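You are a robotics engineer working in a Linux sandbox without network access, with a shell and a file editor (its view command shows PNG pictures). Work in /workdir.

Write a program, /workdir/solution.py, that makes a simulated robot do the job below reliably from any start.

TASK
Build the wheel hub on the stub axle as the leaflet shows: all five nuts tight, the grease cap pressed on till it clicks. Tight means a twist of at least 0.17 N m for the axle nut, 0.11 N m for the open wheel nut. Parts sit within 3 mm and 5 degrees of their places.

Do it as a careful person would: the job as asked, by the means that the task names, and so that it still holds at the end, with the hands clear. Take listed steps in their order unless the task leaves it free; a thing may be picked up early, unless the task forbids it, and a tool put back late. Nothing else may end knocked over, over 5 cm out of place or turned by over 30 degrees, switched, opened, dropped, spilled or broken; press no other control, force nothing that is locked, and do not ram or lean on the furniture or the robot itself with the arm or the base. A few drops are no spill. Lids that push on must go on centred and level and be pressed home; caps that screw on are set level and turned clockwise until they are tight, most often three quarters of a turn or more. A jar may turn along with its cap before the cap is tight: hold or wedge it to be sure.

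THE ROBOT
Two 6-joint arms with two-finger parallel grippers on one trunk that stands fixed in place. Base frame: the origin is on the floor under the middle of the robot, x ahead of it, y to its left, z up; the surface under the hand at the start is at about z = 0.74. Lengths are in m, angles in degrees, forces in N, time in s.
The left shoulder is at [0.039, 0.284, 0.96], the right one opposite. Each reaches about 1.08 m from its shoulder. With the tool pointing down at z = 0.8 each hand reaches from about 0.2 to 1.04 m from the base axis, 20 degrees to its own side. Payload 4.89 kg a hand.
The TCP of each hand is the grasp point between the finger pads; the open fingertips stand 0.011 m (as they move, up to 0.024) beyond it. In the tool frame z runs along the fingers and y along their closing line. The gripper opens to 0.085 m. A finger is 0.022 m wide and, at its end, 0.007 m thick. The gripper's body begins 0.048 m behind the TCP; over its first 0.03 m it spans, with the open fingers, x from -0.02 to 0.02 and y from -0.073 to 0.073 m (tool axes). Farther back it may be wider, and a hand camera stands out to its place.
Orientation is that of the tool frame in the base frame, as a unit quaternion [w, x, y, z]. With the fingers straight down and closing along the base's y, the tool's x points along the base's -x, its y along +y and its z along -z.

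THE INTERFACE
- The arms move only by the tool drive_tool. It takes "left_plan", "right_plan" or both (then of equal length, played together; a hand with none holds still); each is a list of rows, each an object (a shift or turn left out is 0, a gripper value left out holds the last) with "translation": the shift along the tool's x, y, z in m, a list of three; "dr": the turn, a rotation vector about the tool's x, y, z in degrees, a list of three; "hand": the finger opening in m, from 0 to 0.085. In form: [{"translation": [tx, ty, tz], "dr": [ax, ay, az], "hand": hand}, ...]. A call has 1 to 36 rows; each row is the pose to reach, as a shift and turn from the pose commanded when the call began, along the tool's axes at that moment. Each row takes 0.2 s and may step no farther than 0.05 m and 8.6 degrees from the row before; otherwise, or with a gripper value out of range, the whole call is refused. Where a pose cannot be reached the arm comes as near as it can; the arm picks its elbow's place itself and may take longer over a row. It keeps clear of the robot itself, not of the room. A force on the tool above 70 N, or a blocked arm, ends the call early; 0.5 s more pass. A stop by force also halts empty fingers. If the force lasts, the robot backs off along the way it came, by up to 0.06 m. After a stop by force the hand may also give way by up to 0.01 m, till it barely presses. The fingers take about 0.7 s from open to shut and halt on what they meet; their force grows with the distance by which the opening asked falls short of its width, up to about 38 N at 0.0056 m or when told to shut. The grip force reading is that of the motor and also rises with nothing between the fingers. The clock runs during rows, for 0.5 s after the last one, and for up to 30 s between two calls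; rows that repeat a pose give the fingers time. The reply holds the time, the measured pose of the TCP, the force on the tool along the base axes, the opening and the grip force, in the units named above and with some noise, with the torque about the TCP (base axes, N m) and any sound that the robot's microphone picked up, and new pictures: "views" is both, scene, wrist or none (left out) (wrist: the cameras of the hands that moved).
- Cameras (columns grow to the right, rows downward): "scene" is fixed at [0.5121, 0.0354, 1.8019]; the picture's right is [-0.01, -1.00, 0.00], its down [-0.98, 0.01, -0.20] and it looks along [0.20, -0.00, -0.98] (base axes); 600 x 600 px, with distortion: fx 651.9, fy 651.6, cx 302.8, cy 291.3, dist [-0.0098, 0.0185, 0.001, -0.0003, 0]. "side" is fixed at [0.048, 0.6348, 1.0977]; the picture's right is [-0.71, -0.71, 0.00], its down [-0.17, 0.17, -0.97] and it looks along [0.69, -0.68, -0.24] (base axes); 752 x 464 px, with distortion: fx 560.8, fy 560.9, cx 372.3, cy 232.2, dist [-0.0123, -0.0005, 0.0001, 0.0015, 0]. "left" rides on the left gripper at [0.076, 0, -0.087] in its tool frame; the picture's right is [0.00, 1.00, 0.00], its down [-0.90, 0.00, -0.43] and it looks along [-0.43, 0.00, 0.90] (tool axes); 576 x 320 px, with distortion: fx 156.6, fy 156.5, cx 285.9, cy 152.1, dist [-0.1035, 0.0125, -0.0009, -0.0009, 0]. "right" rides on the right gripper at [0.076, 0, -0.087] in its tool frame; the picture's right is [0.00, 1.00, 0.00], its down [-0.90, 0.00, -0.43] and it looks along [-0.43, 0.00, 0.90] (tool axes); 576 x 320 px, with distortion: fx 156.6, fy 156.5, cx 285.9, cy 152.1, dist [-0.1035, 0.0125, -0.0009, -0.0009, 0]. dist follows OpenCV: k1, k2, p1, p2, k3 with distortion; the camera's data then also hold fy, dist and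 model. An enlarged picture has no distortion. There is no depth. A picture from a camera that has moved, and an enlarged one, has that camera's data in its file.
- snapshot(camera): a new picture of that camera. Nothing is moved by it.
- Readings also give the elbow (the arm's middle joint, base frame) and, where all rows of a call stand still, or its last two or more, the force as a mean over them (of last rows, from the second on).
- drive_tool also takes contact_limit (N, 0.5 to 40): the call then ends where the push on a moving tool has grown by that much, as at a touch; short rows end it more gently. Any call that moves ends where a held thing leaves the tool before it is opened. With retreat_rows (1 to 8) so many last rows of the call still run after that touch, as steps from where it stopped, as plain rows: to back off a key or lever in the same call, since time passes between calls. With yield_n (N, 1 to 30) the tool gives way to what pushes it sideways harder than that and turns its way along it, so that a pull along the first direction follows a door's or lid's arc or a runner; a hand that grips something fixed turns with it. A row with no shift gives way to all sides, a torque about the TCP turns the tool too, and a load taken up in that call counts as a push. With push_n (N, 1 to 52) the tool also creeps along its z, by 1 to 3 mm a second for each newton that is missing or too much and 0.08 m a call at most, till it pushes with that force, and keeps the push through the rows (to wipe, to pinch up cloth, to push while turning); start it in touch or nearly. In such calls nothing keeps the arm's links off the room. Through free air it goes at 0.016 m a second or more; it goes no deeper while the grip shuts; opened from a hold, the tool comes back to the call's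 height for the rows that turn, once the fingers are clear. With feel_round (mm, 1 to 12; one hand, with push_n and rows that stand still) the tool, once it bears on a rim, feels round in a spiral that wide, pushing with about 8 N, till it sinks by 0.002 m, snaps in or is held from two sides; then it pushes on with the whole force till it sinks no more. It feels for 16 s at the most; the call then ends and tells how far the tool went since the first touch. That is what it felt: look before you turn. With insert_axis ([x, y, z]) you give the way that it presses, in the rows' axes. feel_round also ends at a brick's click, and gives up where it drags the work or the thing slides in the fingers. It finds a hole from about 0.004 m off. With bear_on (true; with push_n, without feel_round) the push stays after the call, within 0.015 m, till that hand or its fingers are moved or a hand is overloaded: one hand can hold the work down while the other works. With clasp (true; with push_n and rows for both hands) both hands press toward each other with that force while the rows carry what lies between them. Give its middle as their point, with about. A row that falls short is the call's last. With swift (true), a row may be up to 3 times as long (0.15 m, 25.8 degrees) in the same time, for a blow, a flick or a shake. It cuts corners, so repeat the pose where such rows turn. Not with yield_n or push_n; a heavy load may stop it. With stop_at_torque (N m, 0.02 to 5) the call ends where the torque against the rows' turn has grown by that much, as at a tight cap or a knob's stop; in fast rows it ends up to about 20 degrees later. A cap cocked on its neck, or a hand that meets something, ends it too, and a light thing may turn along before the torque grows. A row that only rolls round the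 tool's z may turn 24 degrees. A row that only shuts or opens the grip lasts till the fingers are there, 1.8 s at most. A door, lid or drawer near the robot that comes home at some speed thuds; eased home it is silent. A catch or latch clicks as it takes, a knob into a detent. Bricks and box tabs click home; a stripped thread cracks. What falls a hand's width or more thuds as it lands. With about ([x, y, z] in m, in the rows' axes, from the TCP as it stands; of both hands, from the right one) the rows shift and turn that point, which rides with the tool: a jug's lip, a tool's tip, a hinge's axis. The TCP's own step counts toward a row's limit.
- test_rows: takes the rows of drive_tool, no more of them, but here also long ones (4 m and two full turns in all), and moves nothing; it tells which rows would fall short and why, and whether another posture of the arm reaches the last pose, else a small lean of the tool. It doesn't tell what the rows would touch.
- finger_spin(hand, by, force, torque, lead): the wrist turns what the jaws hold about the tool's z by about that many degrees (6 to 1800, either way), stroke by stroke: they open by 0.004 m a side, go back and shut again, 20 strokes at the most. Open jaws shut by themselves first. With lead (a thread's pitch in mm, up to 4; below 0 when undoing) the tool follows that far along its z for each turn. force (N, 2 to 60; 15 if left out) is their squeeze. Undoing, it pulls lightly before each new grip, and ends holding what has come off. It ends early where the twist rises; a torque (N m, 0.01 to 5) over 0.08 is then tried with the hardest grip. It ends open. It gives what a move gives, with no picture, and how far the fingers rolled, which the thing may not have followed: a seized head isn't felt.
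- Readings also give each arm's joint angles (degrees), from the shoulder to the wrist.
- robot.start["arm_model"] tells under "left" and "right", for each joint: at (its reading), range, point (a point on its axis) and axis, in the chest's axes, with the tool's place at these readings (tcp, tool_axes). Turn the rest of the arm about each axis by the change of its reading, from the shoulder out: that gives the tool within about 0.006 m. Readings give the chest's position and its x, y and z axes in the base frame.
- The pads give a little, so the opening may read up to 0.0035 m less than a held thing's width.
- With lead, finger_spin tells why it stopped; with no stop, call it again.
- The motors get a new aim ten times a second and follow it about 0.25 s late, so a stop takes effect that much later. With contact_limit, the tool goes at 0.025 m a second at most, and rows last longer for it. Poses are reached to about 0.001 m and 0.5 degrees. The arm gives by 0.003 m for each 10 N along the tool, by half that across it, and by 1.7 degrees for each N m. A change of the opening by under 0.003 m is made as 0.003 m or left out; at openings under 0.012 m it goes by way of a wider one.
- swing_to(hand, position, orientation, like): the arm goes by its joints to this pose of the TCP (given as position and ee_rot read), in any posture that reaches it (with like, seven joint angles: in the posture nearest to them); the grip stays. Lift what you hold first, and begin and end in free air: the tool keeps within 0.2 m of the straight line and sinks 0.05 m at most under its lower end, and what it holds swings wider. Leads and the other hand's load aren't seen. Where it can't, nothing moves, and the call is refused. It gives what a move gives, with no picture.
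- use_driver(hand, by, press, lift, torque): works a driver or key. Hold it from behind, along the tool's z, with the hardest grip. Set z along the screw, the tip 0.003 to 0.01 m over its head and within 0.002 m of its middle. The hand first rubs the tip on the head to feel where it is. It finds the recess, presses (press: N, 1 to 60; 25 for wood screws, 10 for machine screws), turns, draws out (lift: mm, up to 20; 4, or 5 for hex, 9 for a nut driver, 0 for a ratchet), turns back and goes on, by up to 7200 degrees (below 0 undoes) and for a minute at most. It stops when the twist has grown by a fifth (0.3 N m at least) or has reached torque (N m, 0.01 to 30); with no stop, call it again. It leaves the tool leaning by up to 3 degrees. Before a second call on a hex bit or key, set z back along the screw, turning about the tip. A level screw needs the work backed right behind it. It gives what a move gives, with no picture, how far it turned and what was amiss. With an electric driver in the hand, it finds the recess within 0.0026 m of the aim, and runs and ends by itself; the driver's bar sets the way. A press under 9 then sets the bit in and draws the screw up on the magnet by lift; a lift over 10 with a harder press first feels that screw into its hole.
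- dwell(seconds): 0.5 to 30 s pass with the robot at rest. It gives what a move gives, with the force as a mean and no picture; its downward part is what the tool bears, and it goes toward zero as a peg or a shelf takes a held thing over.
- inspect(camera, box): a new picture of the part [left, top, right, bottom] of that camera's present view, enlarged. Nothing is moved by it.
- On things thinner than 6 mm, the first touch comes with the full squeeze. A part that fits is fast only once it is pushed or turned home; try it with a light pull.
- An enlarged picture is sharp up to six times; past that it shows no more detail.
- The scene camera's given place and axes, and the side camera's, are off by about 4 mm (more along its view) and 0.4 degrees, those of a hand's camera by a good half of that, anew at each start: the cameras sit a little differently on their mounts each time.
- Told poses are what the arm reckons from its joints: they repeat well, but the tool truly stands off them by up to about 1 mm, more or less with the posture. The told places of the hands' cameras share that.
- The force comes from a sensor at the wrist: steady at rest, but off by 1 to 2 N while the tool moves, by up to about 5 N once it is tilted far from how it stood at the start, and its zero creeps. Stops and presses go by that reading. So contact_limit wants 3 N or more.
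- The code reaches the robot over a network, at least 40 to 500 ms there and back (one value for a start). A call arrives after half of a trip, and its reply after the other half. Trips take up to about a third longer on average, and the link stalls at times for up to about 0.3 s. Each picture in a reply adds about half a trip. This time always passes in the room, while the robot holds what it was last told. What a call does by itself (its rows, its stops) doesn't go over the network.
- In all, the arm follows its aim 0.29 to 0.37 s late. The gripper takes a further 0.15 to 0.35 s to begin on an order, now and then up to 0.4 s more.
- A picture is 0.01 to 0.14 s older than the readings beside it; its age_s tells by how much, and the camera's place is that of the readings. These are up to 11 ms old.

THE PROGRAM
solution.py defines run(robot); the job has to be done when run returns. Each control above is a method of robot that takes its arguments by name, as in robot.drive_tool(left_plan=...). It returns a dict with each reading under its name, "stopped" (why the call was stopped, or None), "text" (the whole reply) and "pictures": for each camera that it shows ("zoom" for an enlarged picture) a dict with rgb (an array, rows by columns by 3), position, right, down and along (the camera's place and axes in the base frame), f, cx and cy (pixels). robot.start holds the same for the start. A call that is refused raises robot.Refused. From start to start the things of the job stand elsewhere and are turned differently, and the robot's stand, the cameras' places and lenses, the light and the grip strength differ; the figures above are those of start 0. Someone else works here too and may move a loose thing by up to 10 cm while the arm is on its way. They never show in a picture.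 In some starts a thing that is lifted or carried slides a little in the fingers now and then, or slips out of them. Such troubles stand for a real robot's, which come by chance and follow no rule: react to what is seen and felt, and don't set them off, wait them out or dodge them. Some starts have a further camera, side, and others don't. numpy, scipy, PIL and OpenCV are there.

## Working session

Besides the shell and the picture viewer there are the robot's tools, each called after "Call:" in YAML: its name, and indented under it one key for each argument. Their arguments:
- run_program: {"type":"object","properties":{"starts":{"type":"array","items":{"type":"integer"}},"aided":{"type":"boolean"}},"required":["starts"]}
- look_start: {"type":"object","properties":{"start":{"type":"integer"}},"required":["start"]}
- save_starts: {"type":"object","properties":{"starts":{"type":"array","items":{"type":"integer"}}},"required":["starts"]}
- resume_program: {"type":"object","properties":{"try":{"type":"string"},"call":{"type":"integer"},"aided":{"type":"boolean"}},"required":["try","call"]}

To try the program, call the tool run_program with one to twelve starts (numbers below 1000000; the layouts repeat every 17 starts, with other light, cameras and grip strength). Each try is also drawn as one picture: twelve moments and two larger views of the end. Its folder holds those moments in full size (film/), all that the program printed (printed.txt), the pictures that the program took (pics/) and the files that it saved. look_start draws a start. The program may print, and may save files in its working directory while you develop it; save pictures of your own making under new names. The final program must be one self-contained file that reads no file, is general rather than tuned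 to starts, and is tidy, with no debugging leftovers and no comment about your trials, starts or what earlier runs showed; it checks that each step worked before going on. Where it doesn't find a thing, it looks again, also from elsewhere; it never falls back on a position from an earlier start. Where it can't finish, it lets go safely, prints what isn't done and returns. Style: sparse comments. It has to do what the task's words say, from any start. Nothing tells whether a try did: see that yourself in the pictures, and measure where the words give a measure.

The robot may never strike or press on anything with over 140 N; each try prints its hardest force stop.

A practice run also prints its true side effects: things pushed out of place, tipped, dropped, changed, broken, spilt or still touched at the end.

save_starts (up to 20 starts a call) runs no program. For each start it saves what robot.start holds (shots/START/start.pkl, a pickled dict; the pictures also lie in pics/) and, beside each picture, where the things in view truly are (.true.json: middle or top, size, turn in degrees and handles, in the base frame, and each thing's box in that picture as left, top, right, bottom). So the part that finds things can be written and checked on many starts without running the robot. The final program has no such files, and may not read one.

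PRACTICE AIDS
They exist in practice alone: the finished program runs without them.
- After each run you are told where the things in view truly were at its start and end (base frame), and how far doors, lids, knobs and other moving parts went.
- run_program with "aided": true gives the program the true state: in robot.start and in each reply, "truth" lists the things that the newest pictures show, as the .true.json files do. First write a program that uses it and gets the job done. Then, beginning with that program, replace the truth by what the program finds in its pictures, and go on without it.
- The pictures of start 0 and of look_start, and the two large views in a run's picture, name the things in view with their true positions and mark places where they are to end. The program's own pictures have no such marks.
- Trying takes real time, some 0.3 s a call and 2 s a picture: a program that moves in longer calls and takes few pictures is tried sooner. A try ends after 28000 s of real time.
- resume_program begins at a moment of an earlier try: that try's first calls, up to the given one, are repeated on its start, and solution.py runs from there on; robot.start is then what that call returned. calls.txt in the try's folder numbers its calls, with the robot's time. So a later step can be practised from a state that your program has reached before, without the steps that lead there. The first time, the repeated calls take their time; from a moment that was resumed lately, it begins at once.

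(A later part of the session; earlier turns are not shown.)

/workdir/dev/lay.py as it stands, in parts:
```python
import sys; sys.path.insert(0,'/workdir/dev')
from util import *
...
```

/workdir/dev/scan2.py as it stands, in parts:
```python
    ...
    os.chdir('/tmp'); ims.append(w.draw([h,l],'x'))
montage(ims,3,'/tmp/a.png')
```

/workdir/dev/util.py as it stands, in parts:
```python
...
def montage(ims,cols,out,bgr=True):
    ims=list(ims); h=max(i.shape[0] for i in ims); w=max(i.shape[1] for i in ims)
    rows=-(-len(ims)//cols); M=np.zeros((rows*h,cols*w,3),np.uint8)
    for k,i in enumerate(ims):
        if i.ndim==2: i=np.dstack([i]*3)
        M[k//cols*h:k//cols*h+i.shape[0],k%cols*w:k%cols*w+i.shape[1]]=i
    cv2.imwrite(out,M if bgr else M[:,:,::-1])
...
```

```bash
cd /workdir && grep -m1 -B8 "did not close" runs/014_start0/log.txt | cut -c1-230; echo; grep -m2 -B9 "did not close" runs/014_start1/log.txt | cut -c1-230; echo; grep -m1 -B16 "jams on" runs/014_start2/log.txt | cut -c1-330; echo;  grep -m1 -B5 "not where" runs/014_start6/log.txt | cut -c1-230; grep -m1 -B5 "slipped" runs/014_start[02]/log.txt | cut -c1-260
```

```text
    grip <tool [ 553.  -160.   767.9] yaw 140.0 lean [ 0. -0.] m 0.00> room 16.2
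[117] 242.5 L drive_ n9 h60  [ 552.2 -160.5  889. ] yaw -39.9 [ 0.2 -0.2] F [ 0.3 -0.3  0.3] T [ 0.05  0.05 -0.01] w 60.4 g 0.0 
[118] 246.7 L drive_ n17  {'contact_limit': 8} [ 553.1 -160.6  810.1] yaw -39.9 [ 0.1 -0. ] F [ 0.2 -1.5  1.2] T [0.19 0.03 0.03] w 60.4 g 0.0 
    look <bearing [ 553.  -160.   739.5] yaw -5.2 lean [0. 0.] m 0.87> -> <bearing [ 553.8 -161.   739.7] yaw -5.1 lean [-0.  0.] m 0.96>
[120] 248.1 L drive_ n2   [ 553.2 -160.6  810.2] yaw -39.9 [ 0.1 -0. ] F [ 0.3 -1.5  1.1] T [0.21 0.03 0.02] w 60.4 g 0.0 
[121] 250.8 L drive_ n10  {'contact_limit': 8} [ 553.9 -161.   768.4] yaw -39.9 [ 0.1 -0. ] F [-1.3 -1.   0.1] T [ 0.14 -0.19  0.02] w 60.4 g 0.1 
[122] 252.8 L drive_ n1 h0  [ 554.  -161.1  768.5] yaw -39.9 [ 0.1 -0. ] F [-1.2 -1.   0.2] T [ 0.14 -0.2   0.02] w 0.0 g 30.6 
[123] 253.8 L drive_ n1   [ 554.  -161.1  768.5] yaw -39.9 [ 0.1 -0. ] F [-1.2 -1.1  0.3] T [ 0.12 -0.16  0.03] w 0.0 g 30.7 
    SETBACK the fingers did not close squarely on the bearing

    ===== washer
    grip <tool [ 723.1 -258.5  780.6] yaw 110.0 lean [-18.8  -6.8] m 0.00> room 9.9
[126] 291.3 L drive_ n11 h47  [ 722.3 -258.4  890.8] yaw -69.9 [-19.   -7.1] F [-0.1 -1.   0.7] T [ 0.18 -0.01  0.02] w 47.3 g 0.0 
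[127] 295.6 L drive_ n16  {'contact_limit': 8} [ 722.8 -258.7  817.7] yaw -69.8 [-19.1  -7. ] F [ 0.1 -0.8  0.7] T [0.14 0.   0.04] w 47.3 g 0.1 
    look <washer [ 724.6 -262.7  756.1] yaw -3.3 lean [-0. -0.] m 0.96> -> <washer [ 722.  -260.5  756.7] yaw -3.3 lean [-0.1 -0.1] m 0.90>
[129] 298.0 L drive_ n3   [ 721.8 -256.1  818.6] yaw -80.3 [-19.6  -3.2] F [-0.1 -0.7 -0.1] T [ 0.1  -0.04  0.02] w 47.3 g 0.1 
[130] 300.8 L drive_ n9  {'contact_limit': 8} [ 721.7 -256.3  781.5] yaw -80.3 [-19.6  -3.2] F [-0.3 -1.4 -0.2] T [ 0.18 -0.06  0.05] w 47.3 g 0.1 
[131] 303.2 L drive_ n1 h0  [ 722.1 -256.2  787.1] yaw -80.4 [-19.9  -3.7] F [-0.6 -0.3  4.5] T [ 0.14 -0.05  0.03] w 0.0 g 21.8 stopped in row 1 (left hand): the held thing left the tool
[132] 304.4 L drive_ n1   [ 722.2 -256.3  787.1] yaw -80.4 [-19.9  -3.7] F [-0.2 -0.6  0.2] T [ 0.1  -0.09  0.05] w 0.0 g 22.0 
    SETBACK the fingers did not close squarely on the washer
--
    spindle <washer [820.1 101.6 839.6] yaw -0.0 lean [-0.2 -0.6] m 0.25> off [-1.74  1.71 10.84]
    grip <tool [ 725.1 -263.3  780.6] yaw 110.0 lean [-18.8  -6.8] m 0.00> room 9.8
[151] 341.2 L drive_ n11 h47  [ 725.6 -262.8  892.1] yaw -70.0 [-18.7  -6.7] F [ 0.4 -0.6  0.6] T [ 0.11  0.05 -0.01] w 47.3 g 0.0 
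[152] 345.4 L drive_ n16  {'contact_limit': 8} [ 725.5 -262.8  819. ] yaw -70.0 [-18.8  -6.6] F [ 0.1 -0.6  0.7] T [ 0.11 -0.01  0.02] w 46.9 g 0.0 
    look <washer [ 726.6 -267.5  756. ] yaw -4.2 lean [-0. -0.] m 0.92> -> <washer [ 724.8 -265.7  756.6] yaw -4.2 lean [-0.1 -0.1] m 0.93>
[154] 347.8 L drive_ n3   [ 724.7 -261.2  819. ] yaw -80.0 [-19.7  -3.3] F [-0.1 -0.9 -0.2] T [ 0.12 -0.06  0.03] w 47.3 g 0.1 
[155] 350.7 L drive_ n9  {'contact_limit': 8} [ 724.5 -261.2  782.1] yaw -80.0 [-19.7  -3.3] F [-0.1 -0.7  0.7] T [ 0.14 -0.04  0.02] w 46.9 g 0.0 
[156] 352.9 L drive_ n1 h0  [ 724.4 -261.3  782.4] yaw -80.0 [-19.9  -3.5] F [-0.  -0.2  4.6] T [ 0.03 -0.09  0.03] w 0.0 g 25.0 stopped in row 1 (left hand): the held thing left the tool
[157] 354.1 L drive_ n1   [ 724.4 -261.2  782.5] yaw -80.0 [-19.9  -3.5] F [-0.4 -0.5 -0.3] T [ 0.07 -0.1   0.03] w 0.0 g 24.2 
    SETBACK the fingers did not close squarely on the washer

    load <wheel nut [ 0.4  0.  33.1] yaw 150.2 lean [-0.1  0.2] m 0.96> -> <wheel nut [ 0.5  0.1 32.6] yaw 149.9 lean [-0.1  0.2] m 0.98>
    stud <stud [774.9 219.2 801.9] yaw 86.3 lean [0. 0.] m 0.00> -> <stud [782.4 218.1 801.9] yaw 79.7 lean [-0.  0.] m 0.73>
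[635] 1836.5 L drive_ n8  {'contact_limit': 8} [782.2 217.8 865.1] yaw -93.7 [-0.3  0. ] F [ 0.6  0.8 -1.1] T [-0.11  0.09 -0.01] w 18.7 g 30.1 
[636] 1838.3 L drive_ n4  {'contact_limit': 8} [782.7 217.7 860.9] yaw -93.7 [-0.3  0. ] F [ 0.8  0.9 -0.7] T [-0.12  0.1   0.  ] w 18.7 g 29.3 
[637] 1840.4 L drive_ n12  {'contact_limit': 6} [782.7 217.7 855.8] yaw -93.7 [-0.3  0. ] F [0.6 0.8 0.3] T [-0.07  0.09 -0.01] w 18.7 g 29.9 stopped in row 6 (left hand): CONTACT
    lowered <wheel nut [782.8 218.  823.2] yaw -63.7 lean [-0.1 -0.1] m 0.98> off [ 0.36 -0.05] lowest 83.5
[638] 1849.4 L drive_ n3  {'push_n': 10, 'feel_round': 3} [780.4 219.9 855.8] yaw -93.0 [-0.8 -0.3] F [0.2 1.1 6.4] T [-0.09  0.05  0.  ] w 18.7 g 30.3 the left tool went since the first touch: [-0.0023, 0.002, 0.0002] | stopped in row 3 (left hand): it sank and bears again, or is held from two sides
[639] 1851.0 L drive_ n10  {'contact_limit': 6} [780.4 219.8 855.9] yaw -93.0 [-0.8 -0.3] F [ 0.4 -0.3  0.1] T [-0.08  0.01 -0.01] w 18.7 g 29.9 stopped in row 3 (left hand): CONTACT
    lowered <wheel nut [780.7 219.8 823.3] yaw -62.9 lean [-0.6 -0.4] m 0.98> off [-1.82  1.85] lowest 83.5
[640] 1868.6 L drive_ n3  {'push_n': 10, 'feel_round': 3} [776.6 217.7 855.4] yaw -94.9 [ 0.9 -0.3] F [0.4 0.7 6.5] T [-0.04  0.04 -0.01] w 18.7 g 29.9 the left tool went since the first touch: [-0.004, -0.0025, -0.0001]
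[641] 1870.3 L drive_ n9  {'contact_limit': 6} [776.4 217.6 855.6] yaw -94.0 [ 0.9 -0.4] F [1.4 3.1 0.1] T [ 0.02 -0.07 -0.02] w 18.7 g 29.6 stopped in row 4 (left hand): CONTACT
    lowered <wheel nut [776.8 218.6 823. ] yaw -63.9 lean [ 1.1 -0.5] m 0.98> off [-5.76  0.34] lowest 83.1
[642] 1877.5 L drive_ n3  {'push_n': 10, 'feel_round': 3} [775.4 220.5 855.6] yaw -93.6 [-0.7 -0.1] F [0.9 2.5 6.4] T [ 0.    0.02 -0.01] w 18.7 g 29.7 the left tool went since the first touch: [-0.0001, 0.0028, 0.0002] | stopped in row 3 (left hand): it sank and bears again, or is held from two sides
[643] 1879.1 L drive_ n9  {'contact_limit': 6} [775.5 220.4 855.7] yaw -93.6 [-0.7 -0.1] F [ 0.6 -0.3  0.5] T [-0.09  0.07 -0.02] w 18.7 g 29.6 stopped in row 3 (left hand): CONTACT
    lowered <wheel nut [775.7 220.5 823.1] yaw -63.6 lean [-0.5 -0.2] m 0.98> off [-6.78  2.52] lowest 83.3
[644] 1896.6 L drive_ n3  {'push_n': 10, 'feel_round': 3} [773.3 218.7 855.2] yaw -94.9 [ 1.  -0.5] F [0.4 0.1 6.8] T [-0.11  0.01  0.01] w 18.7 g 29.5 the left tool went since the first touch: [-0.0023, -0.0018, -0.0003]
    SETBACK the wheel nut jams on its way down

    grip <tool [890.1 225.3 769.2] yaw -130.8 lean [-7.6  6.5] m 0.00> room 3.0
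[422] 1349.5 L drive_ n5   [866.9 202.2 889.6] yaw 47.4 [ 0.2 -0.2] F [ 0.  -0.3 -0.1] T [0.06 0.   0.  ] w 32.4 g 0.1 
[423] 1350.8 L drive_ n3 h32  [890.1 225.9 891.4] yaw 48.9 [-7.6  6.6] F [-0.3 -0.4  0.2] T [ 0.07 -0.02  0.  ] w 32.4 g 0.1 
[424] 1354.7 L drive_ n16  {'contact_limit': 8} [889.9 225.5 818.9] yaw 48.9 [-7.5  6.5] F [-0.4 -0.8  0.7] T [ 0.12 -0.06  0.  ] w 31.9 g 0.0 
    look <wheel nut [888.5 223.4 740.5] yaw 19.2 lean [-0.  0.] m 1.00> -> <wheel nut [880.1 218.7 740.5] yaw 45.4 lean [-0.  0.] m 0.00>
    SETBACK the wheel nut is not where it was seen
runs/014_start0/log.txt-[541] 1570.2 L drive_ n10  {'contact_limit': 8} [ 720.4 -117.7  773.1] yaw -0.2 [0.1 0.2] F [ 0.  -1.5  1.5] T [0.18 0.   0.  ] w 32.0 g 0.1 
runs/014_start0/log.txt-[542] 1571.8 L drive_ n1 h0  [ 720.3 -117.5  773.1] yaw 0.1 [ 0.1 -0.1] F [-0.1 -1.5  1.1] T [0.2 0.  0. ] w 18.8 g 37.7 
runs/014_start0/log.txt-[543] 1572.8 L drive_ n1   [ 720.3 -117.5  773.1] yaw 0.1 [ 0.1 -0.1] F [-0.  -1.6  1.1] T [ 0.2  -0.04 -0.02] w 18.8 g 38.2 
runs/014_start0/log.txt-[544] 1575.6 L drive_ n10   [ 720.2 -117.9  896.6] yaw 0.1 [ 0.1 -0.1] F [-0.6 -1.6 -0.8] T [ 0.2  -0.08 -0.02] w 18.8 g 37.5 
runs/014_start0/log.txt-[545] 1577.5 L drive_ n13   [719.5 -44.  897. ] yaw -45.9 [-0.5 -0.2] F [-0.9 -1.8  0.6] T [ 0.24 -0.14 -0.02] w 0.0 g 30.8 heard: thud | stopped in row 7 (left hand): the held thing left the tool
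runs/014_start0/log.txt:    SETBACK the wheel nut slipped out of the fingers
--
runs/014_start2/log.txt-[324] 959.0 R drive_ n1   [ 729.6 -206.7  773.2] yaw 28.8 [0.2 0.1] F [ 0.4 -0.1  1.3] T [ 0.03  0.05 -0.01] w 18.7 g 29.8 
runs/014_start2/log.txt-[325] 962.0 R drive_ n10   [ 729.4 -206.   898.7] yaw 28.8 [-0.1  0.1] F [ 0.6 -0.4 -0.1] T [ 0.07  0.09 -0.02] w 18.7 g 29.6 
runs/014_start2/log.txt-[326] 964.2 R drive_ n6   [784.2 -34.9 898. ] yaw 20.2 [ 0.  -0.1] F [-0.2 -0.7  1.4] T [ 0.11 -0.05 -0.04] w 18.7 g 29.5 
runs/014_start2/log.txt-[327] 969.0 R drive_ n19  {'contact_limit': 8} [785.2 -35.4 807.8] yaw 20.2 [ 0.  -0.1] F [ 0.6 -1.   0.5] T [ 0.15  0.1  -0.01] w 18.7 g 29.8 
runs/014_start2/log.txt-[328] 971.7 R drive_ n12  {'contact_limit': 5} [784.7 -35.4 781.5] yaw 20.2 [ 0. -0.] F [ 0.7 -0.4  1.8] T [ 0.07  0.13 -0.01] w 0.0 g 23.8 stopped in row 9 (right hand): CONTACT
runs/014_start2/log.txt:    SETBACK the wheel nut slipped out of the fingers
```

```bash
cd /workdir && cat > dev/dm.py <<'E'
import sys,glob; sys.path.insert(0,'/workdir/dev')
from util import *
# dm.py RUN:START:spec ...   spec = a-b | num | text
ims=[]
for arg in sys.argv[1:]:
    r,s,a=arg.split(':'); run=f'/workdir/runs/{int(r):03d}_start{s}'
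    allf=sorted(glob.glob(f'{run}/dbg_*.jpg'))
    if a.replace('-','').isdigit():
        lo,hi=(list(map(int,a.split('-')))*2)[:2] if '-' not in a else map(int,a.split('-'))
        fs=[f for f in allf if lo<=int(f.split('dbg_')[1].split('_')[0])<=hi]
    else: fs=sorted(glob.glob(f'{run}/**/*{a}*g',recursive=True))
    ims+=[cv2.imread(f) for f in fs]
ims=[i if i.shape[0]<=320 else cv2.resize(i,None,fx=320/i.shape[0],fy=320/i.shape[0],interpolation=cv2.INTER_AREA) for i in ims]
montage(ims,min(3,len(ims)),'/tmp/a.png')
E
python3 dev/dm.py 14:0:119 14:1:128 14:1:153 14:2:633-634 14:6:425; grep -A3 -m1 "did not close" runs/014_start0/log.txt | cut -c1-200;  grep -A40 -m1 "did not close" runs/014_start0/log.txt | grep -E "stock|look" | cut -c1-300; grep -A30 -m1 "slipped" runs/014_start2/log.txt | grep -E "stock|look" | cut -c1-300; grep -B60 -m1 "not where" runs/014_start6/log.txt | grep -E "stock|look|====" | cut -c1-300;
```

```text
    SETBACK the fingers did not close squarely on the bearing
[124] 255.3 L drive_ n1 h30  [ 554.  -161.1  768.5] yaw -39.9 [ 0.1 -0. ] F [-1.2 -1.1  0.3] T [ 0.12 -0.15  0.02] w 30.0 g 0.1 
[125] 258.1 L drive_ n10   [ 553.9 -161.2  889.1] yaw -39.9 [ 0.1 -0. ] F [ 0.2 -1.1 -0.7] T [ 0.15  0.02 -0.01] w 30.0 g 0.0 
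[126] 263.0 L drive_ n20 h85  [322.8 550.9 997.6] yaw -0.2 [-0.1  0.1] F [-0.5 -0.8 -0.9] T [ 0.1  -0.07  0.01] w 85.3 g 0.0 
    stock peg(674,-215,739 1.00) washer(674,-215,754 1.00) axle nut(659,-88,739 0.98) grease cap(856,-5,739 0.91) wheel nut(731,-77,739 0.96) wheel nut(809,225,739 0.94) wheel nut(629,-28,739 0.93) wheel nut(773,-181,739 0.92) bearing(574,-222,739 0.81)
    look <bearing [ 574.3 -222.4  739.5] yaw -6.1 lean [0. 0.] m 0.81> -> <bearing [ 575.5 -223.6  739.3] yaw -6.1 lean [0. 0.] m 0.98>
    look <washer [ 674.3 -215.5  753.9] yaw -0.1 lean [-0. -0.] m 1.00> -> <washer [ 675.3 -215.4  757.1] yaw -0.1 lean [-0. -0.] m 0.98>
    stock peg(715,-89,740 1.00) wheel nut(838,-153,740 0.97) wheel nut(936,-184,740 0.95) wheel nut(786,-37,740 0.91)
    look <wheel nut [786.1 -36.6 739.6] yaw -9.0 lean [0. 0.] m 0.91> -> <wheel nut [786.3 -36.1 740.8] yaw -10.0 lean [0. 0.] m 0.95>
    look <wheel nut [800.2 -18.1 740.5] yaw -9.7 lean [0. 0.] m 1.00> -> <wheel nut [800.7 -18.4 741.5] yaw -10.2 lean [-0.  0.] m 0.97>
    stock peg(676,-172,740 1.00) wheel nut(888,223,740 1.00) wheel nut(984,39,740 0.93)
    ===== wheel nut 4
    look <wheel nut [888.5 223.4 740.5] yaw 19.2 lean [-0.  0.] m 1.00> -> <wheel nut [880.1 218.7 740.5] yaw 45.4 lean [-0.  0.] m 0.00>
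```

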